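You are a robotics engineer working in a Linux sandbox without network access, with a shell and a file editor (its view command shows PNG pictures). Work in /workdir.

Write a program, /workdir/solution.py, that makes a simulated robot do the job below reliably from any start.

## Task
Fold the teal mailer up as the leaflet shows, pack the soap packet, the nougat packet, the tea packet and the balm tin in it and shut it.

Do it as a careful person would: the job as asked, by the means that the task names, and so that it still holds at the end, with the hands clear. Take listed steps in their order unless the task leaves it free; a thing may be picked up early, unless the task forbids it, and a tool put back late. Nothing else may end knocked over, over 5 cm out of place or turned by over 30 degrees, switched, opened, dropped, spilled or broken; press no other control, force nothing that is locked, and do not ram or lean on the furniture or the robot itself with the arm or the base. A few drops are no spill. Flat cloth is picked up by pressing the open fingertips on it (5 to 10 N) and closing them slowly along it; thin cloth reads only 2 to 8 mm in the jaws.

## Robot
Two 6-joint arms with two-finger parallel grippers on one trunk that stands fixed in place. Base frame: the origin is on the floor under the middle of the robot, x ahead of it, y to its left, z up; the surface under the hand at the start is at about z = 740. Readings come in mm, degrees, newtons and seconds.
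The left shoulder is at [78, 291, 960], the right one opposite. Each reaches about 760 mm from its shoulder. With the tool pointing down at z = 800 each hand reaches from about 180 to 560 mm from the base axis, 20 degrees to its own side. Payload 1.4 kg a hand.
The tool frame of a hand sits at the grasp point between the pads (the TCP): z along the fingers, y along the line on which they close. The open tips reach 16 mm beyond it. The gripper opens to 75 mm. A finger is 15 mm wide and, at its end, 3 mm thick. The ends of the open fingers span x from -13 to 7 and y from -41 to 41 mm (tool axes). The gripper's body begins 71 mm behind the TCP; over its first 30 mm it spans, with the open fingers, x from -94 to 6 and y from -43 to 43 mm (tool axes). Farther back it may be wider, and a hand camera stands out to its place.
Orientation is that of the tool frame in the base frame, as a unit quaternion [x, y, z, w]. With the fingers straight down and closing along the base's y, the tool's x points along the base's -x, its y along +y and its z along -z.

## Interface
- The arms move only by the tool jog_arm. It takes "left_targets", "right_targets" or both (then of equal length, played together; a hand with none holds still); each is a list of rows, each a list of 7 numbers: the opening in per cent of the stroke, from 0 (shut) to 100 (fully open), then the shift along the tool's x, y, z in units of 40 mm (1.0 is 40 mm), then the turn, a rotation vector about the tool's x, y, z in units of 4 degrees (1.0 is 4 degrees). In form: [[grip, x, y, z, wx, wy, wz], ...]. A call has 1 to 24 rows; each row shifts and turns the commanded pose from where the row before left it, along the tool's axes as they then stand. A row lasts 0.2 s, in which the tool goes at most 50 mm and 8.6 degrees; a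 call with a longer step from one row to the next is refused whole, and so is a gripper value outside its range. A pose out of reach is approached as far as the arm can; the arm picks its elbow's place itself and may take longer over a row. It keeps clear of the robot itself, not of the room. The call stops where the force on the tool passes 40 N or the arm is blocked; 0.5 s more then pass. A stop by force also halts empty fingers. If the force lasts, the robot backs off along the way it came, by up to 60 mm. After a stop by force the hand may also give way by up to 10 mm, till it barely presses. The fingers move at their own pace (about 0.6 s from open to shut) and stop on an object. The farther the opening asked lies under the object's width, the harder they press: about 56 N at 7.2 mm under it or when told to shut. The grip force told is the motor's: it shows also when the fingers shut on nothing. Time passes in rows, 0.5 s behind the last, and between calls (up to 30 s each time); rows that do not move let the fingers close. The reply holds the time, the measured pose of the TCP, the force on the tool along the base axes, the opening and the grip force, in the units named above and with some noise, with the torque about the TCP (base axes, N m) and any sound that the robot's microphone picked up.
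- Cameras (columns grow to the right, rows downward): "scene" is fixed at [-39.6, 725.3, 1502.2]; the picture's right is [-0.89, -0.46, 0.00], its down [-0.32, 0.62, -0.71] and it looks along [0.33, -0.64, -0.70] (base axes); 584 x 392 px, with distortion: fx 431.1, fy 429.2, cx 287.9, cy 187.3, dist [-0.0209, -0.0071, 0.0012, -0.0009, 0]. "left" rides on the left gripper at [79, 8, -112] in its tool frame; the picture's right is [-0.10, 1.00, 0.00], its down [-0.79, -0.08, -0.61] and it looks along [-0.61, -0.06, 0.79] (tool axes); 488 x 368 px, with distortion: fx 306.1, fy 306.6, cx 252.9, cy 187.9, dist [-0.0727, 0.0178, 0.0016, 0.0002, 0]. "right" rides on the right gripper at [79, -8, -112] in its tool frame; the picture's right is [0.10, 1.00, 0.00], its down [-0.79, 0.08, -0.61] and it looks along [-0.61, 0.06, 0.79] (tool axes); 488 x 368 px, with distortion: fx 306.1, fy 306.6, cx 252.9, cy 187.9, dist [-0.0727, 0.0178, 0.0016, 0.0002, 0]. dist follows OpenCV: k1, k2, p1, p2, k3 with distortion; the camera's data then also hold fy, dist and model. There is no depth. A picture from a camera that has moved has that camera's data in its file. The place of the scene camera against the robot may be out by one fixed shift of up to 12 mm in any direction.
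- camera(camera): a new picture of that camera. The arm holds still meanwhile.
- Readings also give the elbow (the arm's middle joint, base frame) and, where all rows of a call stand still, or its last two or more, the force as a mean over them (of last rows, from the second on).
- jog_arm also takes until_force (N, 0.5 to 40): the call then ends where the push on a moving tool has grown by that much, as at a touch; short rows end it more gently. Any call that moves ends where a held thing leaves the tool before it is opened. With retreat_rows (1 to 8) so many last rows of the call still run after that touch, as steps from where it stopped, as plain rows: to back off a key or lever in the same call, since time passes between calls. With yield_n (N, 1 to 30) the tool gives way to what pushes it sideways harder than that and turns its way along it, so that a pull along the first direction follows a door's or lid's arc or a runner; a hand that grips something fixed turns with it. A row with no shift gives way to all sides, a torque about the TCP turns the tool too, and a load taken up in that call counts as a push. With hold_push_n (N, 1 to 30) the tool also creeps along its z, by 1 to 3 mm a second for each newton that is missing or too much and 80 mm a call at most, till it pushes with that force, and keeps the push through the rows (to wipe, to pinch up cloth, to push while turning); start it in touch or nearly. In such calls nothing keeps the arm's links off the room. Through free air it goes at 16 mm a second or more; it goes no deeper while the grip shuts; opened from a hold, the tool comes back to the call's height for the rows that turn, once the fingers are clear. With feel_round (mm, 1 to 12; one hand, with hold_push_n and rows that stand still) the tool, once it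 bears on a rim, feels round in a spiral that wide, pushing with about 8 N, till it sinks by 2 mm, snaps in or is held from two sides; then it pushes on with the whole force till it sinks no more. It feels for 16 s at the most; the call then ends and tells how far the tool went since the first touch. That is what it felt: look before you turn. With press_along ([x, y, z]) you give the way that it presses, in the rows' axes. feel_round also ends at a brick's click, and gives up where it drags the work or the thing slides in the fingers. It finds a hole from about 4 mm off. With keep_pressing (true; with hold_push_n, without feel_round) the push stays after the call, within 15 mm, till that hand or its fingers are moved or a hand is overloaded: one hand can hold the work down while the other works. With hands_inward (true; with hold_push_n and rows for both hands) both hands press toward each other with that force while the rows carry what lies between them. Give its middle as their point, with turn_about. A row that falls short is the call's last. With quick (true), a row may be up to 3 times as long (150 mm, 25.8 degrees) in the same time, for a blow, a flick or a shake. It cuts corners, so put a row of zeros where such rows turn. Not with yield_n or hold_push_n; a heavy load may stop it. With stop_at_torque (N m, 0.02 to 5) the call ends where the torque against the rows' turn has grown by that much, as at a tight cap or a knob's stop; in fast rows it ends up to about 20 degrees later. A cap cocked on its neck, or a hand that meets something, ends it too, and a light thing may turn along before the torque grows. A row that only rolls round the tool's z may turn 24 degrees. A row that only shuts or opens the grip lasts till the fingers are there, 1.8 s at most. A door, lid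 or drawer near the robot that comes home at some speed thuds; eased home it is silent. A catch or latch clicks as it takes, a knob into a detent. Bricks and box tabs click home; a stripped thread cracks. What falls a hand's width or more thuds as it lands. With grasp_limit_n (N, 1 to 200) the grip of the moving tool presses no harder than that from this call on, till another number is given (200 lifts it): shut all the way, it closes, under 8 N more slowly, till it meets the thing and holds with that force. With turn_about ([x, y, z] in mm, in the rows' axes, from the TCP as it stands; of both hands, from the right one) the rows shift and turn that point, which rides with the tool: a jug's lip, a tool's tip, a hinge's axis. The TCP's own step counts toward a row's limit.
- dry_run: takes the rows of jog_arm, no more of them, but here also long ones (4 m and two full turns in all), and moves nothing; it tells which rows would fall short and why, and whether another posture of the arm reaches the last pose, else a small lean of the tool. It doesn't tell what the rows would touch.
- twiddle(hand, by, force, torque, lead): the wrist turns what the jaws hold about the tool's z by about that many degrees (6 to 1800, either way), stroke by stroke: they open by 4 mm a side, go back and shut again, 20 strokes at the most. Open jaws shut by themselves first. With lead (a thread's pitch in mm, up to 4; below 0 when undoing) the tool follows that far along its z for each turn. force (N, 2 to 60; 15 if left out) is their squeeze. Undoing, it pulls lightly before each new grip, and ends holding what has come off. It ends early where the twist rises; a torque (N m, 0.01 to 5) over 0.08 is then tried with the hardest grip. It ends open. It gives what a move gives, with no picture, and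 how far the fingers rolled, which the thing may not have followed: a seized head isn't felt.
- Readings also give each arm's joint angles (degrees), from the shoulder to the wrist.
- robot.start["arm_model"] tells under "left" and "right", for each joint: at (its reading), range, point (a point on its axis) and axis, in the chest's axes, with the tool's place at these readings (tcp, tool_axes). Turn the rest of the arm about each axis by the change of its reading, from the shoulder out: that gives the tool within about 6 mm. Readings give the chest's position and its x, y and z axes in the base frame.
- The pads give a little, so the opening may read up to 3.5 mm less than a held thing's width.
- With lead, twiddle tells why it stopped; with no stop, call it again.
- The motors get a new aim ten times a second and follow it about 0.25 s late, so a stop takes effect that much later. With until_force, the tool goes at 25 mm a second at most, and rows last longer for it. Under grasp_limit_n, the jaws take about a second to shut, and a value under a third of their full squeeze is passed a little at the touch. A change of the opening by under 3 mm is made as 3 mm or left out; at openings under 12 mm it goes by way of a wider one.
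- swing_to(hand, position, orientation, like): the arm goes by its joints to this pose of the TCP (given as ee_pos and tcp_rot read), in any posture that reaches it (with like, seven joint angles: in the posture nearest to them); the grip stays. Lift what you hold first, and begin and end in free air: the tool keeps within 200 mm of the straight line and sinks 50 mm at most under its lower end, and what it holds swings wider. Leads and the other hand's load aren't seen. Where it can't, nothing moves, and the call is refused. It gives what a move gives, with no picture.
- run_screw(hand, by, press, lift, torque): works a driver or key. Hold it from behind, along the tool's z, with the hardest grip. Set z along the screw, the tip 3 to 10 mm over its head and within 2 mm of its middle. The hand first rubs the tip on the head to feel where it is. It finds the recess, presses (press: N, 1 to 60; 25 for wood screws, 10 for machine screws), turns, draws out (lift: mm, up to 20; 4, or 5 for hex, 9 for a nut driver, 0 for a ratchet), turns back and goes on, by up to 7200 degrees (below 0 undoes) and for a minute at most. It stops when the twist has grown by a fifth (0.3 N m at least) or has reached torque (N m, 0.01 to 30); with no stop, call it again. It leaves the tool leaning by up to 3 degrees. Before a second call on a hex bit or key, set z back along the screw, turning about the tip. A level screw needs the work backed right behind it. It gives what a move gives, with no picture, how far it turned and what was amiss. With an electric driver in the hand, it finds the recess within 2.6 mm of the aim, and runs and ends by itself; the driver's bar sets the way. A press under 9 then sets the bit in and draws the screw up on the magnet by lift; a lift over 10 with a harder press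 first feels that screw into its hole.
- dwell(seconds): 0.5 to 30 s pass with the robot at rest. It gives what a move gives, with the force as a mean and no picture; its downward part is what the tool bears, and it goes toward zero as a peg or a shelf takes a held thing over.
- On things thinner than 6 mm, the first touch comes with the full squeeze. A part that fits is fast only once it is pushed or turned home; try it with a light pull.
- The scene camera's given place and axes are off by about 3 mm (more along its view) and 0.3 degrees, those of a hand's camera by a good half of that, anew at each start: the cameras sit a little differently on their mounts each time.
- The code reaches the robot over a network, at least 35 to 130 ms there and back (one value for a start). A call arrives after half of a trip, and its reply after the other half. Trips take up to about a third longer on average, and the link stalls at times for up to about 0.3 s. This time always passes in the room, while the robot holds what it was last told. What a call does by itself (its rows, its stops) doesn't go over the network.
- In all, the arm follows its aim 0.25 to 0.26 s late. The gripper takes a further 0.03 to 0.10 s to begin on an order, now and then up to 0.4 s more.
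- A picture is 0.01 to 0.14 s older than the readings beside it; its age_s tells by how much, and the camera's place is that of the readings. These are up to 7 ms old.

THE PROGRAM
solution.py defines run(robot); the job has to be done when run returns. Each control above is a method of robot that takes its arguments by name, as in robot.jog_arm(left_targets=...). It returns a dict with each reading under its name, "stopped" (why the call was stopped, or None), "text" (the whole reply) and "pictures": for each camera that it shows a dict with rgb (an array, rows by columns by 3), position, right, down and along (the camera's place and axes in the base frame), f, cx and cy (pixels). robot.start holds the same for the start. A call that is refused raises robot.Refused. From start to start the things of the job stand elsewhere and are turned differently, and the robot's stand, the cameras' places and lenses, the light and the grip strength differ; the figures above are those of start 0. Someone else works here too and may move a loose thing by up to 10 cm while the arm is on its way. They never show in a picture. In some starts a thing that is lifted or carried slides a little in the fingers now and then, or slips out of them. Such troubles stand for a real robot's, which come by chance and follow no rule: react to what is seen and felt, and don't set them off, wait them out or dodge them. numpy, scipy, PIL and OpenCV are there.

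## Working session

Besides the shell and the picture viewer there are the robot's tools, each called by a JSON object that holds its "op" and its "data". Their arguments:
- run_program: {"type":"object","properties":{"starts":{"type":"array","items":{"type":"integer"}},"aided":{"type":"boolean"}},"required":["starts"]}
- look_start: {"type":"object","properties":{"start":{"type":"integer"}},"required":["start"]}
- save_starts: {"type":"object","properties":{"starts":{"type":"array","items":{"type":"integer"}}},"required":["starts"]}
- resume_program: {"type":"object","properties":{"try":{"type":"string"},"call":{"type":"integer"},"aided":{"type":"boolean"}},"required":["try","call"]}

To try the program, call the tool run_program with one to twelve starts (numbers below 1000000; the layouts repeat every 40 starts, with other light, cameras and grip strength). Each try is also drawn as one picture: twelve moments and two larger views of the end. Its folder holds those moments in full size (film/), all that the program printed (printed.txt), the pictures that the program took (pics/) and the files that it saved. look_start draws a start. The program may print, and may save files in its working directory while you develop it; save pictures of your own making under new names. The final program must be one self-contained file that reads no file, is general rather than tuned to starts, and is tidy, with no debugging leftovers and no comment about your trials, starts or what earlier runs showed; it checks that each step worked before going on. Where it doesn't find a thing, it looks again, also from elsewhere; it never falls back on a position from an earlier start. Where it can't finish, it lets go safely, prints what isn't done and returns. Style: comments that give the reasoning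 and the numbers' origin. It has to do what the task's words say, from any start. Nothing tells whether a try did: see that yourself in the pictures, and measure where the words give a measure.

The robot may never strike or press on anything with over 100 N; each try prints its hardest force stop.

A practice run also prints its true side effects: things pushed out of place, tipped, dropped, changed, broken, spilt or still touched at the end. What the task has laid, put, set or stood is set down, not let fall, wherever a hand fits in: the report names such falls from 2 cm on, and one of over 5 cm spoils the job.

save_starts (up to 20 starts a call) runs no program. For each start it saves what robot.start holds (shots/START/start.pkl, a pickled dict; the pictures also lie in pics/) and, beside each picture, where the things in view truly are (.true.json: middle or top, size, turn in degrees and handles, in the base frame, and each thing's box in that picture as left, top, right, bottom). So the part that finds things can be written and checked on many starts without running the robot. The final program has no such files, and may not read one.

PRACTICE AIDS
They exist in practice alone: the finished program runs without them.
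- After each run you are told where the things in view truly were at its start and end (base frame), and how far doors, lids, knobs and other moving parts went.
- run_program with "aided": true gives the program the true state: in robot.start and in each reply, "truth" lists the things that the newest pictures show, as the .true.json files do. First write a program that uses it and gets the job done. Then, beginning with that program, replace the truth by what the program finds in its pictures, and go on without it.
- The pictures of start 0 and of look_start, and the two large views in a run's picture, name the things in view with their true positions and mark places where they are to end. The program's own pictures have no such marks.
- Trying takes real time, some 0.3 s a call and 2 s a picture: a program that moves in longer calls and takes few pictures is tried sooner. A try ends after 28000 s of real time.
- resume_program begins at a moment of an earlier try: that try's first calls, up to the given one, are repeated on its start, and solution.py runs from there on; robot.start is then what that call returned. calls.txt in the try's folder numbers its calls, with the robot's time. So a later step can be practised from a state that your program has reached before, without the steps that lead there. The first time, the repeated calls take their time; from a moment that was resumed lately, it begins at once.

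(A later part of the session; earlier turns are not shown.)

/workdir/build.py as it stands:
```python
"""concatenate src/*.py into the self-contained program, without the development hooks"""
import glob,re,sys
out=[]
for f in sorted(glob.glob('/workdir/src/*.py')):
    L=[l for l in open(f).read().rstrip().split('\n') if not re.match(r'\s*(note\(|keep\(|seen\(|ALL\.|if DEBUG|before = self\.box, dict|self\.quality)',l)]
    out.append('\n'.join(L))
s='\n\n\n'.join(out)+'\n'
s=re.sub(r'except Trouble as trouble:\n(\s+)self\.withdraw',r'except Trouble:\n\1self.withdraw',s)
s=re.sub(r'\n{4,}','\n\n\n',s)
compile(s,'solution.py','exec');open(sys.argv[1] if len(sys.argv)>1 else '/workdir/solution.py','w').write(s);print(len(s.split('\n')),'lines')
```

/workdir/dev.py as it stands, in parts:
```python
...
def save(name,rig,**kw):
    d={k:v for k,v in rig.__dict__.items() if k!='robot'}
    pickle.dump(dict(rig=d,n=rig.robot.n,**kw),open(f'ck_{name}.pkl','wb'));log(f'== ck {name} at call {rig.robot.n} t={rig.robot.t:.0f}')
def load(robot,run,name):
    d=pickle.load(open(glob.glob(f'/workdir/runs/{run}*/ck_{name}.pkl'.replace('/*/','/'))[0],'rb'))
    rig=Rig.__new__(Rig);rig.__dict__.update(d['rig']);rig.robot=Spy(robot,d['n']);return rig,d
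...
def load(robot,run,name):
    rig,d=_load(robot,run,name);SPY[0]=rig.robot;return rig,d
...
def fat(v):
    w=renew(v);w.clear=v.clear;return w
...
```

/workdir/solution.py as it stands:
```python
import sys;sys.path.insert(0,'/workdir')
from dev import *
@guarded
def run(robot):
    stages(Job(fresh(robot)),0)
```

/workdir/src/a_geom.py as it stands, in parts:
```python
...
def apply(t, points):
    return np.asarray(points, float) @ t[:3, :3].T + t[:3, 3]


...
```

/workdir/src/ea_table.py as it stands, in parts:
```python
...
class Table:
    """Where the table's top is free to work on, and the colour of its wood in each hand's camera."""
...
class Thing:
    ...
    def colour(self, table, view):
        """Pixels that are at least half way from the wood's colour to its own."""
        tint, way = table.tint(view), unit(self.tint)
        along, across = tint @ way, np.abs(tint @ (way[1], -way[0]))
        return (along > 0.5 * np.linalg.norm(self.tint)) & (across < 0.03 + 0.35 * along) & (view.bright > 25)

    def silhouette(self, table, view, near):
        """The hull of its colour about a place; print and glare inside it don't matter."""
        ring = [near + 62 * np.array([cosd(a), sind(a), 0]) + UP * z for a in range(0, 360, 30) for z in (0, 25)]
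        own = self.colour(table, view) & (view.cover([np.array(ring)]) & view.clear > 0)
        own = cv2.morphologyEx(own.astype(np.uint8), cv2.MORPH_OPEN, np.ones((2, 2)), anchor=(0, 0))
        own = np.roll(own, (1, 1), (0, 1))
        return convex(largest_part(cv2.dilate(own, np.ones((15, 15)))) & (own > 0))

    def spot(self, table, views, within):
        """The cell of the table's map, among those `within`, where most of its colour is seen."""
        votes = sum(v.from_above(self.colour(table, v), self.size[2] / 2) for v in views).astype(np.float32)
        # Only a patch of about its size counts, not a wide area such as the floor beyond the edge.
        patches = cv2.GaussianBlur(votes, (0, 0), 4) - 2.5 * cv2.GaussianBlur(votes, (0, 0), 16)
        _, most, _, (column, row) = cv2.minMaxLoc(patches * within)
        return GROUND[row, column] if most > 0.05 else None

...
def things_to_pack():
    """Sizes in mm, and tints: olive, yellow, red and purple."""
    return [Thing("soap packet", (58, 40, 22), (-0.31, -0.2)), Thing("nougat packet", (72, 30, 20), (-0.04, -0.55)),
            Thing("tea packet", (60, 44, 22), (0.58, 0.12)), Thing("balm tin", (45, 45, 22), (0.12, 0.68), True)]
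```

```bash
cd /workdir && cat src/ia_shove.py src/h_lid.py; ls runs/105_start1 runs/105_start17; ls runs/105_start1/pics 2>/dev/null | head
```

```text
# ------------------------------------------------------- lining the blank up

# The flat blank can't be gripped, so a fingertip pushes it by its rim. It then slides and turns
# about its centroid as if the table's friction acted on a ring of this radius.
CENTROID, FRICTION_RADIUS = np.array([0.0, 55.0]), 130.0
# Places on the rim with room for the fingertip, and the direction square to the rim there.
RIM = [(40, -114.6, 90), (80, -114.6, 90), (146.5, -80, 180), (146.5, 80, 180), (195, -52.2, 90), (195, 52.2, -90),
       (218.8, -28, 180), (218.8, 28, 180), (135, 182, 180), (111, 208.4, -109), (81.9, 243, 180), (15, 275.8, -90),
       (46, 275.8, -90)]
RIM += [(-x, y, 180 - a) for x, y, a in RIM]
SHOVES = np.array([(*place, length) for place in RIM for length in (20, 40, 65, 95, 130, 170)], float)
RUN_UP = 18.0


def as_complex(points):
    return points[..., 0] + 1j * points[..., 1]


def as_points(numbers):
    return np.stack([numbers.real, numbers.imag], -1)


def slide(centre, heading, shoves, shares):
    """The blank's centroid and heading, and the fingertip's place, that share of the way through
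    each shove. All are complex numbers in the base frame."""
    arm, way = as_complex(shoves[..., :2] - CENTROID), np.exp(1j * np.radians(shoves[..., 2]))
    curve = (arm.conj() * way).imag / FRICTION_RADIUS ** 2 + 1e-9
    path = shares * shoves[..., 3] / np.abs(way + 1j * curve * arm)
    turned = np.exp(1j * curve * path)
    centre, heading = centre + heading * way * (turned - 1) / (1j * curve), heading * turned
    return centre, heading, centre + heading * arm


class Shover(Packer):
    """Brings the flat blank to lie across the table, where both hands can reach its long walls."""

    jammed = ()     # the places on the rim at which the fingertip got stuck

    def misplaced(self, centre, heading, slack=1.0):
        """How far (mm, a degree counting 2.5) the blank is from that pose; the lid may lie to either side."""
        near = max(335, self.table.near + 80)
        across = np.abs(centre.imag + 15 * np.sign(heading.real)) - 25 * slack
        ahead = np.abs(centre.real - (near + 425) / 2) - max(425 - near, 20) / 2 - 12 * (slack - 1)
        askew = np.degrees(np.arcsin(np.abs(heading.imag).clip(0, 1))) - 5 * slack
        return np.linalg.norm(np.maximum([across, ahead, 2.5 * askew], 0), axis=0)

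    def crowding(self, points, margin):
        """How far points come within a margin of the leaflet or a thing."""
        room = self.table.to_leaflet[cell_of(as_points(points))]
        for thing in self.things:
            room = np.minimum(room, np.abs(points - as_complex(thing.place[:2, 3])) - 36)
        return np.maximum(margin - room, 0)

    def shove_costs(self, centre, heading):
        """For each of some poses and every shove: the pose that follows, and what speaks against it."""
        centre, heading = centre[:, None, None], heading[:, None, None]
        centres, headings, tips = slide(centre, heading, SHOVES[:, None], np.linspace(0, 1, 4))
        tips[..., 0] -= RUN_UP * (heading * np.exp(1j * np.radians(SHOVES[:, None, 2])))[..., 0]
        rim = centres[..., None] + headings[..., None] * as_complex(OUTLINE[::2] - CENTROID)
        reach = np.minimum(np.abs(tips - (60 + 300j)), np.abs(tips - (60 - 300j)))
        on_table = self.table.to_edge
        unsafe = ((reach > 620) | (tips.real < 235) | (on_table[cell_of(as_points(tips))] < 16)
                  | (self.crowding(tips, 35) > 0)).any(-1)
        # The blank must not come nearer to the leaflet or the table's edge than it is, or than is safe.
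        crowded = self.crowding(rim, 10).max(-1) + np.maximum(75 - on_table[cell_of(as_points(centres))], 0)
        worse = (crowded - crowded[..., :1]).max(-1)
        cost = 14 + 0.06 * SHOVES[:, 3] + 0.15 * np.maximum(reach - 520, 0).max(-1) + 15 * worse + 1e4 * unsafe
        return centres[..., -1], headings[..., -1], cost, 3 * crowded[..., -1]

    def blank_state(self):
        return as_complex(apply(self.box, (*CENTROID, 0))), np.exp(1j * np.radians(yaw_of(self.box)))

    def plan_shoves(self):
        """The shoves, ranked by the best that a beam search of four moves makes of each."""
        centre, heading = (np.array([v]) for v in self.blank_state())
        spent, best, first = np.zeros(1), np.full(len(SHOVES), np.inf), None
        for _ in range(4):
            centre, heading, cost, crowded = self.shove_costs(centre, heading)
            first = np.arange(len(SHOVES)) if first is None else np.repeat(first, len(SHOVES))
            centre, heading, spent = centre.ravel(), heading.ravel(), (spent[:, None] + cost).ravel()
            left = self.misplaced(centre, heading) + crowded.ravel()
            total = spent + left + 15 * (left > 0)
            np.minimum.at(best, first, total)
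            # Of plans that end alike only the cheapest goes on, which keeps the beam varied.
            order = np.argsort(total)
            keys = np.c_[as_points(centre / 25), np.angle(heading) / 0.15].round()[order]
            kept = order[np.sort(np.unique(keys, axis=0, return_index=True)[1])[:70]]
            centre, heading, spent, first = centre[kept], heading[kept], spent[kept], first[kept]
        return [SHOVES[i] for i in np.argsort(best) if best[i] < 5e3]

    def digging(self, hand, place, way):
        """By how many newtons the soft arm presses harder on the table for each newton of drag.
        Near 1, the fingertip jams."""
        arm = self.rig.arms[hand]
        q = arm.posture(place)
        return arm.yielding(q, way)[2] / arm.yielding(q, UP)[2]

    def shove_path(self, shove):
        """A hand that can do this shove, its poses, and the forces that keep the tip sliding on the table."""
        centre, heading = self.blank_state()
        tips = slide(centre, heading, shove, np.linspace(0, 1, int(shove[3] / 8) + 1))[2]
        tips = np.r_[tips[0] - np.array([RUN_UP, 12, 6]) * heading * np.exp(1j * np.radians(shove[2])), tips]
        points = np.c_[as_points(tips), np.full(len(tips), TABLE - 1)]
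        ways = [unit(way) for way in np.gradient(points, axis=0)]
        pushes = [3.5 * way - 6.0 * UP for way in ways]
        for hand in sorted(HANDS, key=lambda h: np.linalg.norm(points.mean(0) - self.rig.arms[h].points[0])):
            out = bearing(points.mean(0) - self.rig.arms[hand].points[0])
            for lean, aside in product((0, 15, 30, 42, -15), (0, 70, -70, 105, -105)):
                rot = hand_down(out + aside, lean, out)
                poses = [pose(p - rot @ (0, 0, TIP), rot) for p in points]
                checked = [poses[0], poses[len(poses) // 2], poses[-1]]
                if (self.is_free(hand, [shifted(poses[0], UP * 60), *checked, shifted(poses[-1], UP * 60)])
                        and self.rig.ease(hand, poses[::3], pushes[::3]) > 2
                        and max(self.digging(hand, poses[i], ways[i]) for i in (0, -1)) < 0.5):
                    return hand, poses, pushes
        return None

    def shove(self):
        rig = self.rig
        for shove in self.plan_shoves()[:40]:
            if tuple(shove[:2]) not in self.jammed[-3:] and (path := self.shove_path(shove)):
                break
        else:
            raise Trouble("no fingertip can get at the blank's rim")
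        hand, poses, pushes = path
        centre, heading, _ = slide(*self.blank_state(), shove, 1.0)
        note('shove', hand, shove, 'expect', as_points(centre - heading * as_complex(CENTROID)).round(), round(np.degrees(np.angle(heading))))
        self.stow(other(hand))
        rig.travel({hand: shifted(poses[0], UP * 60)}, {hand: 0})
        rig.move(hand, shifted(poses[0], UP * 14), pace=25)
        rig.settle(hand, shifted(poses[0], UP * 14), most=12)
        self.press(hand, shifted(rig.aim[hand], UP * -14), 6)
        rig.play({hand: poses + poses[-1:] * 2}, pushes={hand: pushes})
        push, way = pushes[-1], unit(poses[-1][:3, 3] - poses[-2][:3, 3])
        # Friction varies, so what is left of the way is made up with more push.
        for _ in range(3):
            lag = (poses[-1] - rig.where(hand))[:3, 3] @ way
            note('   lag', round(lag))
            if not 8 < lag < 70:
                break
            push = push + way * min(3, lag / (rig.arms[hand].yielding(rig.joints(hand), way) @ way))
            rig.play({hand: poses[-1:] * 3}, pushes={hand: [push]})
        if lag > 25:
            self.jammed += (tuple(shove[:2]),)
        rig.back_off(hand, [shifted(rig.where(hand), UP * 60)], push, pace=10)
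        self.box = flat_pose(*as_points(centre - heading * as_complex(CENTROID)), np.degrees(np.angle(heading)))

    def see_blank(self):
        """Find the flat blank anew from both sides."""
        self.park(*HANDS, out=220)
        views = [self.rig.look(h) for h in HANDS]
        self.box, _, agreement = fit_mailer(views, search_blank(views)[0], {})
        note('blank', self.box[:2, 3].round(), round(yaw_of(self.box)), round(agreement, 2))
        if agreement < 0.7:
            self.find_blank()

    def line_up(self):
        # Where the leaflet leaves little room, less and less is asked for.
        slacks = iter(np.linspace(1.7, 3.3, 17))

        def in_place():
            self.see_blank()
            return self.misplaced(*self.blank_state(), slack=next(slacks)) == 0

        self.persist("the blank won't be pushed into place", self.shove, in_place, tries=16)
class Closer(Builder):
    """The steps on the lid, once the tray stands."""

    @staticmethod
    def lid_pose(lid, tuck=0.0, panel="tuck"):
        return panel_poses({"back": 89.0, "lid": lid, "tuck": tuck})[panel]

    def hold_front(self, hand):
        """Hold the tray by its front wall, where neither the packed things nor the lid are in the way."""
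        rig, rot = self.rig, hand_down(180, 40, 180)
        self.stand_by(hand, rot, 36)
        grasp = self.own(hand, (42, -57, 39), rot)
        rig.move(hand, shifted(grasp, self.way(hand, (30, 0, 55))), pace=30)
        rig.move(hand, grasp, pace=10)
        rig.grip(hand, 0)
        rig.play({hand: [grasp] * 4}, pushes={hand: [(0, 0, -f) for f in (4, 8, 12)]})
        note('front', rig.gap(hand), self.tip(hand))

    def let_go(self, hand):
        rig = self.rig
        rig.play({hand: [rig.aim[hand]] * 2})
        rig.grip(hand, 36)
        rig.move(hand, *(shifted(rig.aim[hand], self.way(hand, by)) for by in ((25, 0, 50), (170, -20, 110))), pace=25)

    def bend(self, hand, panel, point, rot, stages, lid=0.0, hold=0.5):
        """Take a flap of the lid by its faces and turn it about its crease through (lid, flap) angles.
        A push would only lean the lid over; a grip that turns puts next to no force on it."""
        rig, back = self.rig, pose((0, 0, -65))

        def place(lean, angle):
            return panel_poses({"back": 89.0, "lid": lid + lean, panel: angle})[panel]

        upright = place(-lid, 0)
        grasp = inv(upright) @ inv(self.box) @ self.own(hand, apply(upright, (*point, CARD / 2)), rot)
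        first, peak, rest = ([self.box @ place(*key) @ grasp for key in np.linspace(a, b, 12)]
                             for a, b in zip(stages[:1] + stages, stages))
        rig.travel({hand: first[0] @ back}, {hand: 70})
        rig.move(hand, first[0], pace=12)
        rig.grip(hand, 0)
        note('gripped', rig.gap(hand))
        rig.move(hand, *peak, spin=4.5)
        rig.robot.dwell(seconds=hold)
        note('bent', self.tip(hand), apply(inv(self.box) @ peak[-1], (0, 0, TIP)))
        rig.move(hand, *rest)
        rig.grip(hand, 24)
        rig.move(hand, rest[-1] @ back, pace=20)
        note('off')

    def wing(self, hand):
        """Folded nearly flat between the jaws, a wing springs back to just over a right angle."""
        rig, rot = self.rig, hand_down(180, 70, 180)

        def go(keys, pace):
            rows, gaps = [], []
            for a, b in zip(keys, keys[1:]):
                count = int(np.ceil(np.abs(np.subtract(b, a)).max() / pace))
                for x, near, far in np.linspace(a, b, count + 1)[1:]:
                    rows.append(self.own(hand, (x, (near + far) / 2, 112), rot))
                    gaps.append(far - near)
            rig.play({hand: rows + rows[-1:] * 2}, {hand: gaps})
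            note('   ', np.round(keys[-1]), self.tip(hand), rig.gap(hand))

        self.stand_by(hand, hand_down(180, 48, 180), 70)
        self.bend(hand, hand + " wing", (87.2 + 29, 114.6 + 60), hand_down(180, 48, 180), [(0, 0), (0, 110), (0, 58)])
        rig.move(hand, self.own(hand, (165, 45, 135), hand_down(180, 60, 180)), self.own(hand, (140, 56, 112), rot),
                 pace=25, opening=58)
        go([(140, 27, 85), (76, 27, 85)], 6)
        go([(76, 27, 85), (70, 28, 63), (38, 28, 61)], 5)
        go([(38, 28, 61), (38, 45, 58), (38, 55, 55)], 3)
        rig.robot.dwell(seconds=6)
        note('flat',rig.gap(hand),rig.reading[hand+'_grasp_force'])
        go([(38, 53, 56), (38, 42, 58), (42, 39, 59), (68, 39, 59), (85, 31, 63), (125, 31, 63)], 6)
        rig.move(hand, self.own(hand, (170, 20, 150), hand_down(180, 55, 180)), pace=25)
        note('off')

    def tuck(self, hand):
        self.bend(hand, "tuck", (48, 224.3 + 22), hand_down(180, 70, 180), [(0, 12), (-9, 94), (0, 56)], hold=20)

    def astride(self, hand, lid, tuck, gap=None, pitch=None):
        """The pose with one fingertip on the lid and one on the tuck, and the opening for it.
        The farther out the tuck is pushed, the less the lid gives way; but that finger
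        has to stay above the front wall."""
        upper = apply(self.lid_pose(lid, panel="lid"), (-15, 224.3 - 22, -2))
        reach = min(41.0, 109.7 * cosd(lid) - 7)
        span = upper - apply(self.lid_pose(lid, tuck), (-15, 224.3 + reach, -1))
        gap = np.linalg.norm(span) if gap is None else gap
        pitch = np.degrees(np.arctan2(span[2], span[1])) if pitch is None else pitch
        return self.own(hand, upper, rx(pitch) @ hand_down(180, 38, 180), -gap / 2), gap

    def hold_rim(self, hand):
        """Press on a side wall's top from outside, where the lid and its wing can pass the finger."""
        rig, rot = self.rig, rolled_hand(42)
        spot = self.own(hand, (91, -8, 63), rot)
        self.stand_by(hand, rot, 0)
        rig.move(hand, self.own(hand, (115, -10, 95), rot), shifted(spot, UP * 10), pace=25)
        rig.settle(hand, shifted(spot, UP * 10), most=8)
        self.press(hand, shifted(rig.aim[hand], UP * -10), 28)
        note('rim', self.tip(hand), rig.force(hand))

    def shut(self, hand):
        rig = self.rig
        self.hold_rim(other(hand))

        def go(*keys):
            rig.track(hand, [self.astride(hand, *key) for key in keys])

        behind = shifted(self.astride(hand, 0, 0, 0, 15)[0], self.way(hand, (0, 28, 0)))
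        self.stand_by(hand, rx(15) @ hand_down(180, 38, 180), 0)
        rig.move(hand, shifted(behind, self.way(hand, (150, -30, 0))), shifted(behind, self.way(hand, (120, 0, 0))), behind, pace=25)
        go((0, 0, 0, 15), (15, 0, 0, 10), (30, 0, 0, 0), (40, 0, 0, -10), (48, 0, 0, -10),
           (48, 60), (48, 72), (48, 84), (48, 95), (49, 105), (50, 115), (56, 115), (62, 114), (68, 112), (73, 110),
           (78, 106))
        self.lift_off(other(hand))
        rows = [self.astride(hand, lid, 0, 45, 6)[0] for lid in np.r_[78:92:2, 91, 91]]
        rig.play({hand: rows}, {hand: 45}, {hand: [(*self.way(hand, (0, -1, -force)), 22 * rig.arms[hand].side)
                                                   for force in (3, 4, 5, 6, 8, 10)]})
        note('pressed', rig.force(hand), self.tip(hand, 22 * rig.arms[hand].side))
        self.rise(hand)
        note('done')
runs/105_start1:
calls.txt
ck_1.pkl
film.png
log.txt
printed.txt
seen.pkl
solution.py
survey.pkl
views.pkl

runs/105_start17:
calls.txt
ck_1.pkl
ck_2.pkl
ck_3.pkl
ck_4.pkl
ck_5.pkl
ck_6.pkl
ck_7.pkl
ck_8.pkl
ck_9.pkl
film.png
log.txt
printed.txt
solution.py
survey.pkl
views.pkl
```

```bash
cd /workdir && python build.py && grep -n "note(\|keep(\|seen(\|DEBUG" solution.py | head; cut -c1-170 runs/105_start1/log.txt | head -50; nproc
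```

```text
2179 lines
blank [456. -36.] -177 0.88 | #0 x=455 y=-31 yaw=-176
calibrated [6, 6] 0.76 [462. -34.] -177.1 | #39 
== ck 1 at call 39 t=58
spot soap packet [664. 152.] | #61 
spot nougat packet [488. 164.] | #61 
spot tea packet [ 368. -480.] | #61 
spot balm tin [ 504. -432.] | #61 
  see tea packet [ 362. -498.] err [ 5.4 -5. ] 0 [  86 4982] | #64 
  see balm tin [ 515. -452.] err [ 5.4 -6.6] 0 [  94 3169] | #68 
  see nougat packet [496. 161.] err [11. -2.] 0 [  73 3668] | #72 
aside nougat packet 0 0 15 0 to [375. 470.] | #73 
  see nougat packet [495. 160.] err [ 9.6 -3. ] -1 [  93 6110] | #76 
  grip 30 29.3 7.8 [-1.7  0.3 -2.3] | #81 
  see nougat packet [375. 470.] err [13.2 -1. ] -2 [  79 3864] | #90 
  see soap packet [672. 161.] err [ 0.  -1.8] -14 [ 57 338] | #94 
aside soap packet 0 0 50 0 to [495. 470.] | #95 
  see soap packet [672. 152.] err [  0. -11.] -3 [  88 4646] | #98 
TROUBLE the left arm can't reach where it has to go | #98 
  see soap packet None [  88 4646] | #106 
spot soap packet [664. 156.] | #128 
  see soap packet [670. 162.] err [-1.6 -0.6] -15 [ 66 358] | #131 
aside soap packet 0 0 50 0 to [495. 470.] | #132 
  see soap packet [671. 151.] err [ -1. -12.] -4 [  88 4880] | #135 
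TROUBLE the left arm can't reach where it has to go | #135 
  see soap packet None [  88 4880] | #143 
spot soap packet [664. 156.] | #165 
  see soap packet [671. 158.] err [-1. -5.] -4 [ 70 466] | #168 
slide soap packet 166.92527994430975 30 70 | #169 
  slid [-11.9   2.9 -15.1] [2.3 0.4 0. ] | #173 
  see soap packet [680. 155.] err [ 6.  -7.4] -5 [  85 3607] | #177 
aside soap packet 270 0 42 0 to [495. 470.] | #178 
  see soap packet [677. 160.] err [ 3.  -2.4] -2 [  93 6917] | #181 
  grip 58 58.1 7.0 [ 1.   0.5 -2.8] | #188 
  see soap packet None [  28 5579] | #199 
spot soap packet [504. 464.] | #222 
  see soap packet None [  28 5547] | #225 
spot soap packet [504. 464.] | #248 
  see soap packet None [  26 5472] | #251 
TROUBLE the soap packet isn't to be seen | #251 
  see soap packet None [  26 5584] | #258 
spot soap packet [504. 464.] | #281 
  see soap packet None [  27 5486] | #284 
spot soap packet [504. 464.] | #307 
  see soap packet None [  26 5530] | #310 
TROUBLE the soap packet isn't to be seen | #310 
  see soap packet None [  28 5626] | #317 
spot soap packet [504. 464.] | #340 
  see soap packet None [  27 5473] | #343 
spot soap packet [504. 464.] | #366 
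  see soap packet None [  27 5591] | #369 
2
```

{"op": "run_program", "data": {"starts": [42,46]}}

```text
start 42: the program ran to its end; ended at 1555 s after 978 calls; force stops 0; side effects: none; picture: runs/106_start42/film.png
truly, at the start (base frame, mm): teal mailer middle [465.0, -70.0, 741.0], turned -57.0 degrees; soap packet middle [334.0, 243.0, 751.0], turned -74.0 degrees; teal mailer inside top [468.0, -68.0, 743.0], turned -57.0 degrees; nougat packet middle [462.0, 351.0, 750.0], turned 20.0 degrees; tea packet middle [510.0, -453.0, 751.0], turned -39.0 degrees; balm tin middle [419.0, -382.0, 751.0], turned -88.0 degrees; teal mailer left inner wall middle [360.0, 90.0, 741.0], turned to 0.0 degrees (shut 90.0, open 0.0); teal mailer left front ear middle [329.0, -16.0, 741.0], turned to -0.0 degrees (shut 90.0, open 0.0); teal mailer left wall top middle [377.0, 64.0, 741.0], turned to 0.0 degrees (shut 90.0, open 0.0); teal mailer front wall middle [394.0, -117.0, 741.0], turned to 0.0 degrees (shut 90.0, open 0.0); teal mailer left outer wall middle [395.0, 37.0, 741.0], turned to -0.0 degrees (shut 90.0, open 0.0); teal mailer right front ear middle [460.0, -216.0, 741.0], turned to -0.0 degrees (shut 90.0, open 0.0); teal mailer left back ear middle [470.0, 76.0, 741.0], turned to 0.0 degrees (shut 90.0, open 0.0); teal mailer right outer wall middle [535.0, -177.0, 741.0], turned to -0.0 degrees (shut 90.0, open 0.0); teal mailer right wall top middle [553.0, -204.0, 741.0], turned to 0.0 degrees (shut 90.0, open 0.0); teal mailer right inner wall middle [570.0, -230.0, 741.0], turned to 0.0 degrees (shut 90.0, open 0.0)
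truly, at the end (base frame, mm): teal mailer right wall top middle [463.0, -115.0, 799.0], turned to 93.6 degrees (shut 90.0, open 0.0); teal mailer left wall top middle [476.0, 75.0, 800.0], turned to 89.4 degrees (shut 90.0, open 0.0); teal mailer right lid wing middle [463.0, -102.0, 779.0], turned to 103.7 degrees (shut 90.0, open 0.0); teal mailer right outer wall middle [463.0, -118.0, 771.0], turned to 89.5 degrees (shut 90.0, open 0.0); teal mailer right inner wall middle [464.0, -111.0, 771.0], turned to 85.7 degrees (shut 90.0, open 0.0); teal mailer left lid wing middle [474.0, 62.0, 779.0], turned to 102.2 degrees (shut 90.0, open 0.0); teal mailer left outer wall middle [476.0, 78.0, 771.0], turned to 89.5 degrees (shut 90.0, open 0.0); teal mailer left inner wall middle [476.0, 71.0, 771.0], turned to 89.9 degrees (shut 90.0, open 0.0); teal mailer tuck flap middle [416.0, -17.0, 774.0], turned to 91.0 degrees (shut 90.0, open 0.0); teal mailer front wall middle [413.0, -16.0, 770.0], turned to 89.1 degrees (shut 90.0, open 0.0); teal mailer lid middle [470.0, -20.0, 800.0], turned to 88.5 degrees (shut 90.0, open 0.0); teal mailer back wall middle [525.0, -24.0, 771.0], turned to 91.3 degrees (shut 90.0, open 0.0)
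truly, parts that move: teal mailer left inner wall turns from 90 (shut) to 0 (open) degrees: 0 at the start, 0 to 106.8 on the way, 89.9 at the end; teal mailer left front ear turns from 90 (shut) to 0 (open) degrees: -0 at the start, -23.1 to 138.4 on the way, 89.5 at the end; teal mailer left wall top turns from 90 (shut) to 0 (open) degrees: 0 at the start, 0 to 98.2 on the way, 89.4 at the end; teal mailer front wall turns from 90 (shut) to 0 (open) degrees: 0 at the start, -0.1 to 144.6 on the way, 89.1 at the end; teal mailer left outer wall turns from 90 (shut) to 0 (open) degrees: -0 at the start, -0.7 to 90.4 on the way, 89.5 at the end; teal mailer right front ear turns from 90 (shut) to 0 (open) degrees: -0 at the start, -23.1 to 136.4 on the way, 89.5 at the end; teal mailer left back ear turns from 90 (shut) to 0 (open) degrees: 0 at the start, -1 to 162 on the way, 89.5 at the end; teal mailer right outer wall turns from 90 (shut) to 0 (open) degrees: -0 at the start, -0.1 to 90.4 on the way, 89.5 at the end
The mailer is folded, packed and shut.

start 46: the program ran to its end; ended at 1564 s after 984 calls; force stops 0; side effects: none; picture: runs/106_start46/film.png
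truly, at the start (base frame, mm): teal mailer middle [422.0, -94.0, 741.0], turned 67.0 degrees; soap packet middle [245.0, 244.0, 751.0], turned -50.0 degrees; teal mailer inside top [418.0, -92.0, 743.0], turned 67.0 degrees; nougat packet middle [361.0, 147.0, 750.0], turned 171.0 degrees; tea packet middle [600.0, -247.0, 751.0], turned -100.0 degrees; balm tin middle [218.0, -227.0, 751.0], turned -167.0 degrees; teal mailer right lid wing middle [309.0, 73.0, 741.0], turned to 0.0 degrees (shut 90.0, open 0.0); teal mailer left outer wall middle [371.0, -211.0, 741.0], turned to -0.0 degrees (shut 90.0, open 0.0); teal mailer left back ear middle [297.0, -170.0, 741.0], turned to 0.0 degrees (shut 90.0, open 0.0); teal mailer left wall top middle [358.0, -241.0, 741.0], turned to 0.0 degrees (shut 90.0, open 0.0); teal mailer right back ear middle [392.0, 50.0, 741.0], turned to 0.0 degrees (shut 90.0, open 0.0); teal mailer left inner wall middle [345.0, -270.0, 741.0], turned to 0.0 degrees (shut 90.0, open 0.0); teal mailer left front ear middle [451.0, -237.0, 741.0], turned to -0.0 degrees (shut 90.0, open 0.0); teal mailer back wall middle [343.0, -60.0, 741.0], turned to -0.0 degrees (shut 90.0, open 0.0); teal mailer lid middle [266.0, -26.0, 741.0], turned to -0.0 degrees (shut 90.0, open 0.0); teal mailer left lid wing middle [222.0, -125.0, 741.0], turned to 0.0 degrees (shut 90.0, open 0.0)
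truly, at the end (base frame, mm): teal mailer right wall top middle [461.0, -105.0, 799.0], turned to 93.5 degrees (shut 90.0, open 0.0); teal mailer left wall top middle [474.0, 85.0, 800.0], turned to 88.8 degrees (shut 90.0, open 0.0); teal mailer right lid wing middle [462.0, -92.0, 778.0], turned to 103.4 degrees (shut 90.0, open 0.0); teal mailer right outer wall middle [461.0, -108.0, 771.0], turned to 89.5 degrees (shut 90.0, open 0.0); teal mailer right inner wall middle [462.0, -101.0, 771.0], turned to 85.8 degrees (shut 90.0, open 0.0); teal mailer left lid wing middle [473.0, 73.0, 778.0], turned to 102.2 degrees (shut 90.0, open 0.0); teal mailer left outer wall middle [474.0, 89.0, 771.0], turned to 89.5 degrees (shut 90.0, open 0.0); teal mailer left inner wall middle [474.0, 81.0, 771.0], turned to 90.5 degrees (shut 90.0, open 0.0); teal mailer tuck flap middle [414.0, -6.0, 772.0], turned to 90.2 degrees (shut 90.0, open 0.0); teal mailer front wall middle [411.0, -6.0, 770.0], turned to 89.1 degrees (shut 90.0, open 0.0); teal mailer lid middle [468.0, -10.0, 799.0], turned to 89.4 degrees (shut 90.0, open 0.0); teal mailer back wall middle [523.0, -13.0, 771.0], turned to 91.3 degrees (shut 90.0, open 0.0)
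truly, parts that move: teal mailer right lid wing turns from 90 (shut) to 0 (open) degrees: 0 at the start, -0.4 to 172 on the way, 103.4 at the end; teal mailer left outer wall turns from 90 (shut) to 0 (open) degrees: -0 at the start, -0.1 to 90.4 on the way, 89.5 at the end; teal mailer left back ear turns from 90 (shut) to 0 (open) degrees: 0 at the start, -1 to 160.5 on the way, 89.5 at the end; teal mailer left wall top turns from 90 (shut) to 0 (open) degrees: 0 at the start, 0 to 99.2 on the way, 88.8 at the end; teal mailer right back ear turns from 90 (shut) to 0 (open) degrees: 0 at the start, -5.7 to 128 on the way, 89.5 at the end; teal mailer left inner wall turns from 90 (shut) to 0 (open) degrees: 0 at the start, 0 to 106.3 on the way, 90.5 at the end; teal mailer left front ear turns from 90 (shut) to 0 (open) degrees: -0 at the start, -8 to 136.1 on the way, 89.5 at the end; teal mailer back wall turns from 90 (shut) to 0 (open) degrees: -0 at the start, -0 to 137.5 on the way, 91.3 at the end
The mailer is folded, packed and shut.
```

View /workdir/runs/106_start42/film.png

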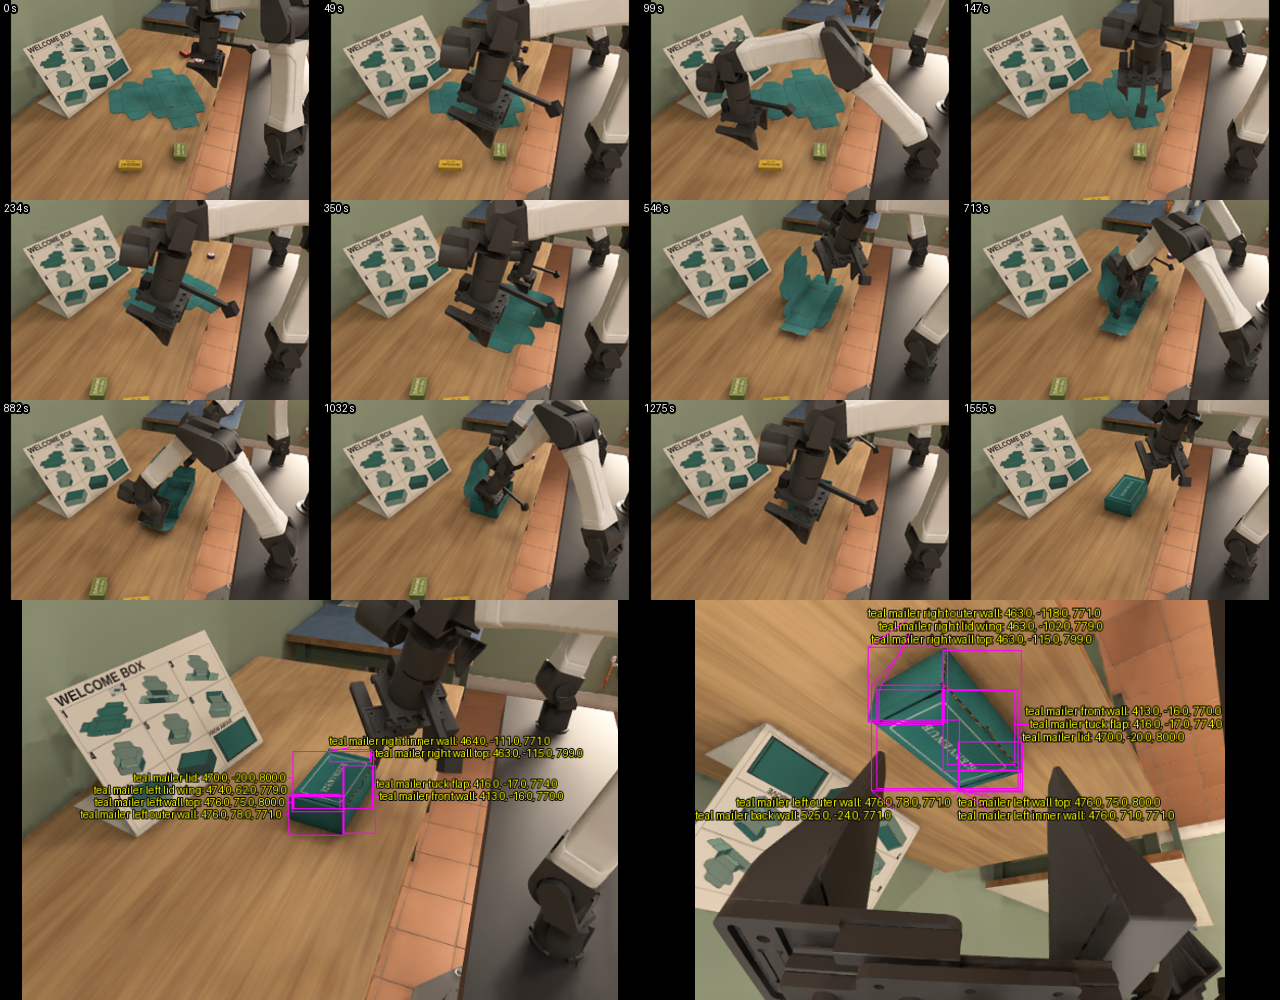

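```bash
cd /workdir; cp solution.py bak/solution_106.py; cat src/c_view.py; cat off.py; cat > t19.py <<'E'
from dev import *
d=pickle.load(open('runs/105_start1/views.pkl','rb'))
print([(i,n) for i,(n,v) in enumerate(d['V'])])
ims=[d['V'][i][1].rgb for i in (5,6,11,12,13,14)]
import PIL.Image as I
I.fromarray(np.vstack([np.hstack(ims[:3]),np.hstack(ims[3:])])).save('v/m.png')
E
python t19.py
```

```text
# ----------------------------------------------------------------- pictures

# A map of the table: a cell every 4 mm, rows along the robot's x, columns along its y.
CELL = 4.0
GROUND = np.stack(np.meshgrid(np.arange(0, 900, CELL), np.arange(-760, 760, CELL), [TABLE], indexing="ij"), -1)[:, :, 0]


class View:
    """A picture with its camera's model."""

    def __init__(self, data, name):
        self.name = name
        self.rgb = np.asarray(data["rgb"])
        axes = np.array([data["right"], data["down"], data["along"]], float).T
        self.place = pose(data["position"], Rotation.from_matrix(axes).as_matrix())
        self.focal = np.array([data["f"], data.get("fy", data["f"])], float)
        self.centre = np.array([data["cx"], data["cy"]], float)
        self.dist = np.array(data.get("dist", np.zeros(5)), float)
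        r, g, b = cv2.split(cv2.GaussianBlur(self.rgb.astype(np.float32), (0, 0), 0.7))
        # Teal has much less red than green and blue, wood much more, and the grey robot
        # lies between; the 30 keeps the grain of dark pixels from counting as colour.
        self.cool = ((g + b) / 2 - r) / (r + g + b + 30)
        self.teal = self.cool > 0.07
        self.warm = (self.cool < -0.08) & (r > 70)
        # Log ratios of red and blue to green don't change with brightness, and a cast only shifts them.
        self.chroma, self.bright = np.log(np.dstack([r + 4, b + 4]) / (g + 4)[..., None]), np.maximum(r, g)
        self.clear = np.ones(r.shape, np.uint8)

    def hide(self, tool, gap):
        """Mark what the camera's own gripper covers: two pyramids of fingers on the body."""
        sections = (((-8, 7), 3, TIP), ((-50, 7), 20, -25), ((-94, 8), 30, -62))
        parts = [[(x, side * (gap / 2 + y), z) for xs, thick, z in sections for x in xs for y in (0, thick)]
                 for side in (-1, 1)]
        parts.append([(x, y, z) for x in (-96, 8) for y in (-46, 46) for z in (-68, -90)])
        self.clear = cv2.erode(1 - self.cover([apply(tool, corners) for corners in parts]), np.ones((9, 9)))

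    def project(self, points, place=None):
        place = self.place if place is None else place
        local = (np.asarray(points, float) - place[:3, 3]) @ place[:3, :3]
        depth = np.maximum(local[..., 2], 1e-3)
        x, y = local[..., 0] / depth, local[..., 1] / depth
        k1, k2, p1, p2, k3 = self.dist
        r2 = np.minimum(x * x + y * y, 1.5)     # beyond the picture the polynomial folds back
        radial = 1 + r2 * (k1 + r2 * (k2 + r2 * k3))
        flat = np.stack([x * radial + 2 * p1 * x * y + p2 * (r2 + 2 * x * x),
                         y * radial + p1 * (r2 + 2 * y * y) + 2 * p2 * x * y], -1)
        return np.clip(flat * self.focal + self.centre, -1e4, 1e4)

    def on_level(self, pixels, z):
        """Where the rays through these pixels meet the level plane at height z."""
        matrix = np.array([[self.focal[0], 0, self.centre[0]], [0, self.focal[1], self.centre[1]], [0, 0, 1]])
        flat = cv2.undistortPoints(np.asarray(pixels, float).reshape(-1, 1, 2), matrix, self.dist).reshape(-1, 2)
        rays = np.c_[flat, np.ones(len(flat))] @ self.place[:3, :3].T
        return self.place[:3, 3] + rays * ((z - self.place[2, 3]) / rays[:, 2])[:, None]

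    @staticmethod
    def sample(image, pixels):
        pixels = np.asarray(pixels, np.float32)
        grid = pixels.reshape(-1, pixels.shape[-2], 2)
        values = cv2.remap(image.astype(np.float32), grid[..., 0], grid[..., 1], cv2.INTER_LINEAR)
        return values.reshape(pixels.shape[:-1] + image.shape[2:])

    def from_above(self, image, height=0.0):
        """An image of this camera laid on the table's map; 0 where it shows nothing of it."""
        ahead = (GROUND - self.place[:3, 3]) @ self.place[:3, 2] > 0
        return self.sample(image * self.clear, self.project(GROUND + (0, 0, height))) * ahead

    def cover(self, solids):
        """The mask of what these convex solids, each given by its corners, cover in the picture."""
        mask = np.zeros(self.clear.shape, np.uint8)
        pixels = np.round(self.project(np.vstack(solids)) * 8).astype(np.int32)
        for corners in np.split(pixels, np.cumsum([len(s) for s in solids[:-1]], dtype=int)):
            cv2.fillConvexPoly(mask, cv2.convexHull(corners), 1, shift=3)
        return mask


class Silhouette:
    """Fits a model to pictures by the pixels that it covers: each pixel votes for or against being covered."""

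    def __init__(self, views, votes, solids_of):
        self.views, self.solids_of = views, solids_of
        self.votes = [(vote * view.clear).astype(np.float32) for view, vote in zip(views, votes)]

    def covers(self, x):
        solids = self.solids_of(x)
        return [view.cover(solids) for view in self.views]

    def score(self, x):
        return sum(cv2.sumElems(cv2.copyTo(vote, cover))[0] for vote, cover in zip(self.votes, self.covers(x)))

    def agreement(self, x):
        """The mean vote of the covered pixels, and their number."""
        count = sum(int((cover & view.clear).sum()) for view, cover in zip(self.views, self.covers(x)))
        return self.score(x) / max(count, 1), count

    def climb(self, x, steps, scales, cost=lambda x: 0.0):
        """Step along each parameter for as long as that gains, with ever finer steps."""
        x = np.array(x, float)
        best = self.score(x) - cost(x)
        for scale in scales:
            for _ in range(8):
                before = best
                for step in np.diag(steps)[np.nonzero(steps)] * scale:
                    for way in (step, -step):
                        moved = False
                        while (value := self.score(x + way) - cost(x + way)) > best:
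                            x, best, moved = x + way, value, True
                        if moved:
                            break
                if best == before:
                    break
        return x, best
from dev import *
def ckload(run,name):
    d=pickle.load(open(glob.glob(f'/workdir/runs/{run}*/ck_{name}.pkl')[0],'rb'))
    rig=Rig.__new__(Rig);rig.__dict__.update(d['rig']);F=Job(rig);F.__dict__.update(d['F']);return F
[(0, 'tea packet'), (1, 'balm tin'), (2, 'nougat packet'), (3, 'nougat packet'), (4, 'nougat packet'), (5, 'soap packet'), (6, 'soap packet'), (7, 'soap packet'), (8, 'soap packet'), (9, 'soap packet'), (10, 'soap packet'), (11, 'soap packet'), (12, 'soap packet'), (13, 'soap packet'), (14, 'soap packet'), (15, 'soap packet'), (16, 'soap packet'), (17, 'soap packet'), (18, 'soap packet'), (19, 'soap packet'), (20, 'soap packet'), (21, 'soap packet'), (22, 'soap packet'), (23, 'soap packet'), (24, 'soap packet'), (25, 'soap packet'), (26, 'soap packet'), (27, 'soap packet'), (28, 'soap packet')]
```

View /workdir/v/m.png

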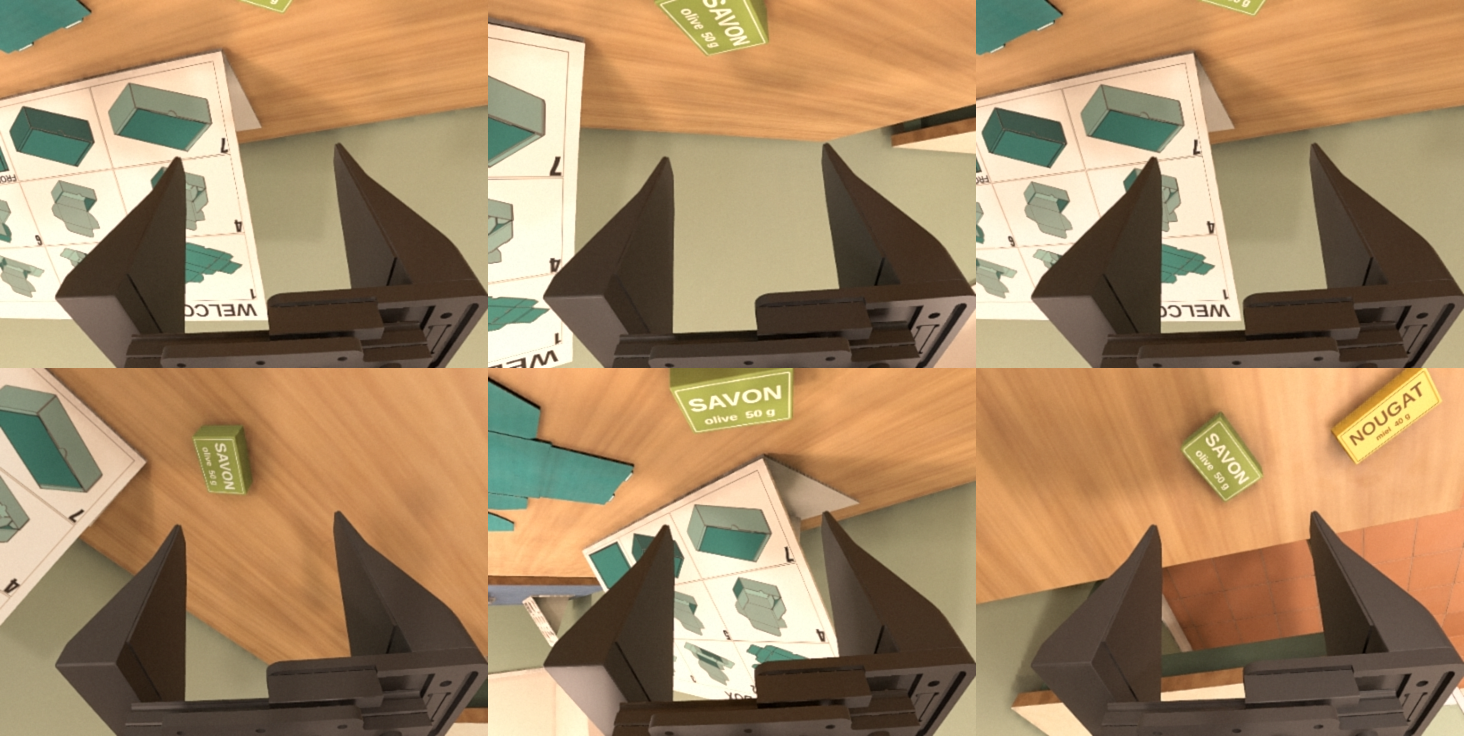

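```bash
cd /workdir && cat > t19.py <<'E'
from dev import *
import PIL.Image as I
d=pickle.load(open('runs/105_start1/views.pkl','rb'))
s=pickle.load(open('runs/105_start1/survey.pkl','rb'))
T=Table([fat(v) for v in s['V']],apply(s['B'],(0,55,0)))
v=fat(d['V'][13][1]);th=things_to_pack();t=th[0]
near=np.linalg.norm(GROUND-(495,470,740),axis=-1)<150
sp=t.spot(T,[v],near&T.about);print(sp)
print(t.fit(T,[v],sp),t.quality)
tint=T.tint(v)
print('soap',np.median(tint[70:110,225:265].reshape(-1,2),0)*100,'nougat',tint[30,425]*100,v.rgb[30,425],tint[60,380]*100,v.rgb[60,380],tint[40,395]*100,v.rgb[40,395])
ims=[v.rgb]+[np.dstack([m*255]*3).astype(np.uint8) for m in (t.colour(T,v),t.silhouette(T,v,sp),th[1].colour(T,v))]
I.fromarray(np.vstack([np.hstack(ims[:2]),np.hstack(ims[2:])])).save('v/m.png')
E
python t19.py
```

```text
NoneTraceback (most recent call last):
  File "/workdir/t19.py", line 9, in <module>
    print(t.fit(T,[v],sp),t.quality)
          ~~~~~^^^^^^^^^^
  File "/workdir/src/ea_table.py", line 119, in fit
    votes = [self.silhouette(table, v, guess) * 2.0 - 1 for v in views]
             ~~~~~~~~~~~~~~~^^^^^^^^^^^^^^^^^
  File "/workdir/src/ea_table.py", line 100, in silhouette
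    ring = [near + 62 * np.array([cosd(a), sind(a), 0]) + UP * z for a in range(0, 360, 30) for z in (0, 25)]
            ~~~~~^~~~~~~~~~~~~~~~~~~~~~~~~~~~~~~~~~~~~~
TypeError: unsupported operand type(s) for +: 'NoneType' and 'float'
```

View /workdir/v/m.png

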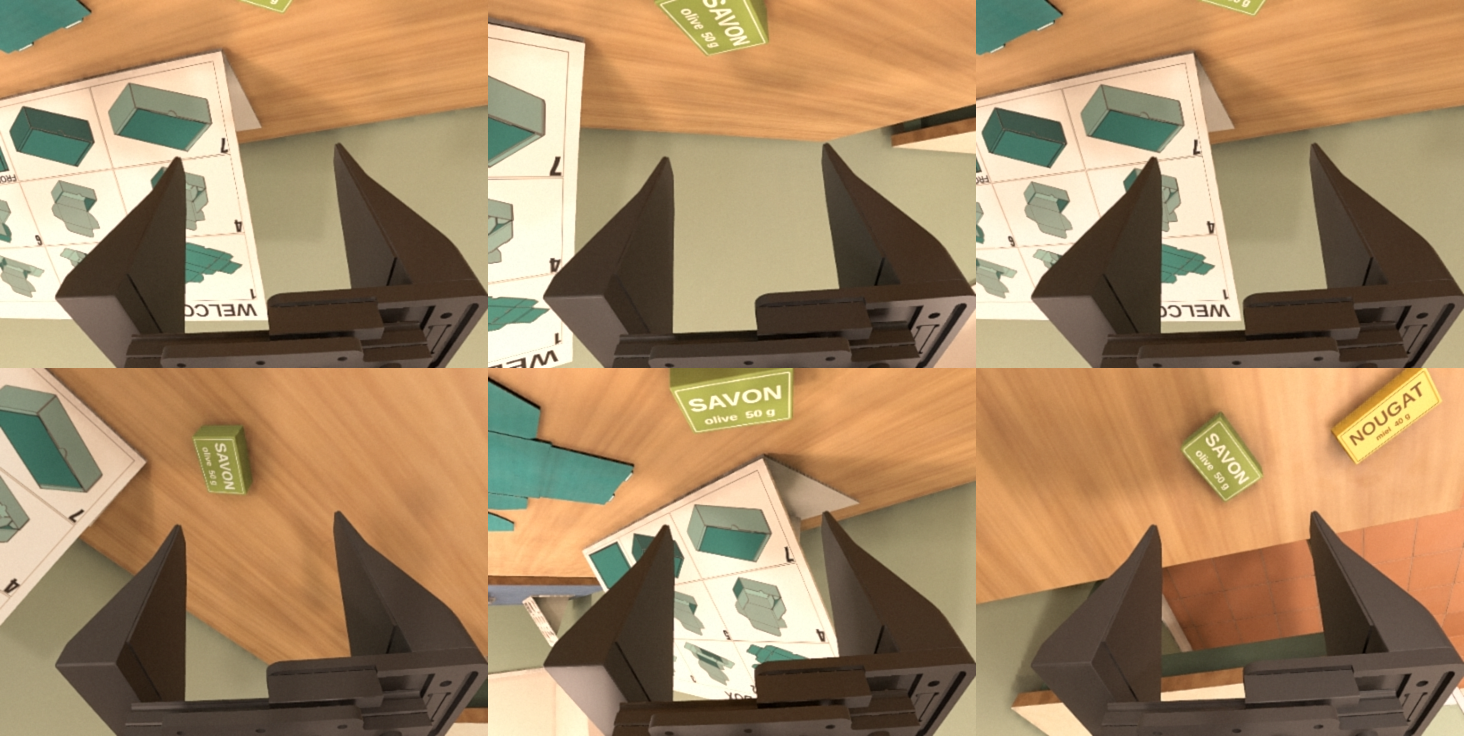

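```bash
cd /workdir && sed -i "s/\[13\]\[1\]/[14][1]/" t19.py && python t19.py
```

```text
[372. 476. 740.]
None (0.27944075999283025, 5579)
soap [-29.2 -10.8] nougat [-26.4 -11.2] [255 240 136] [-26.5 -12.9] [255 240 133] [ -9.  -41.6] [229 177  70]
```

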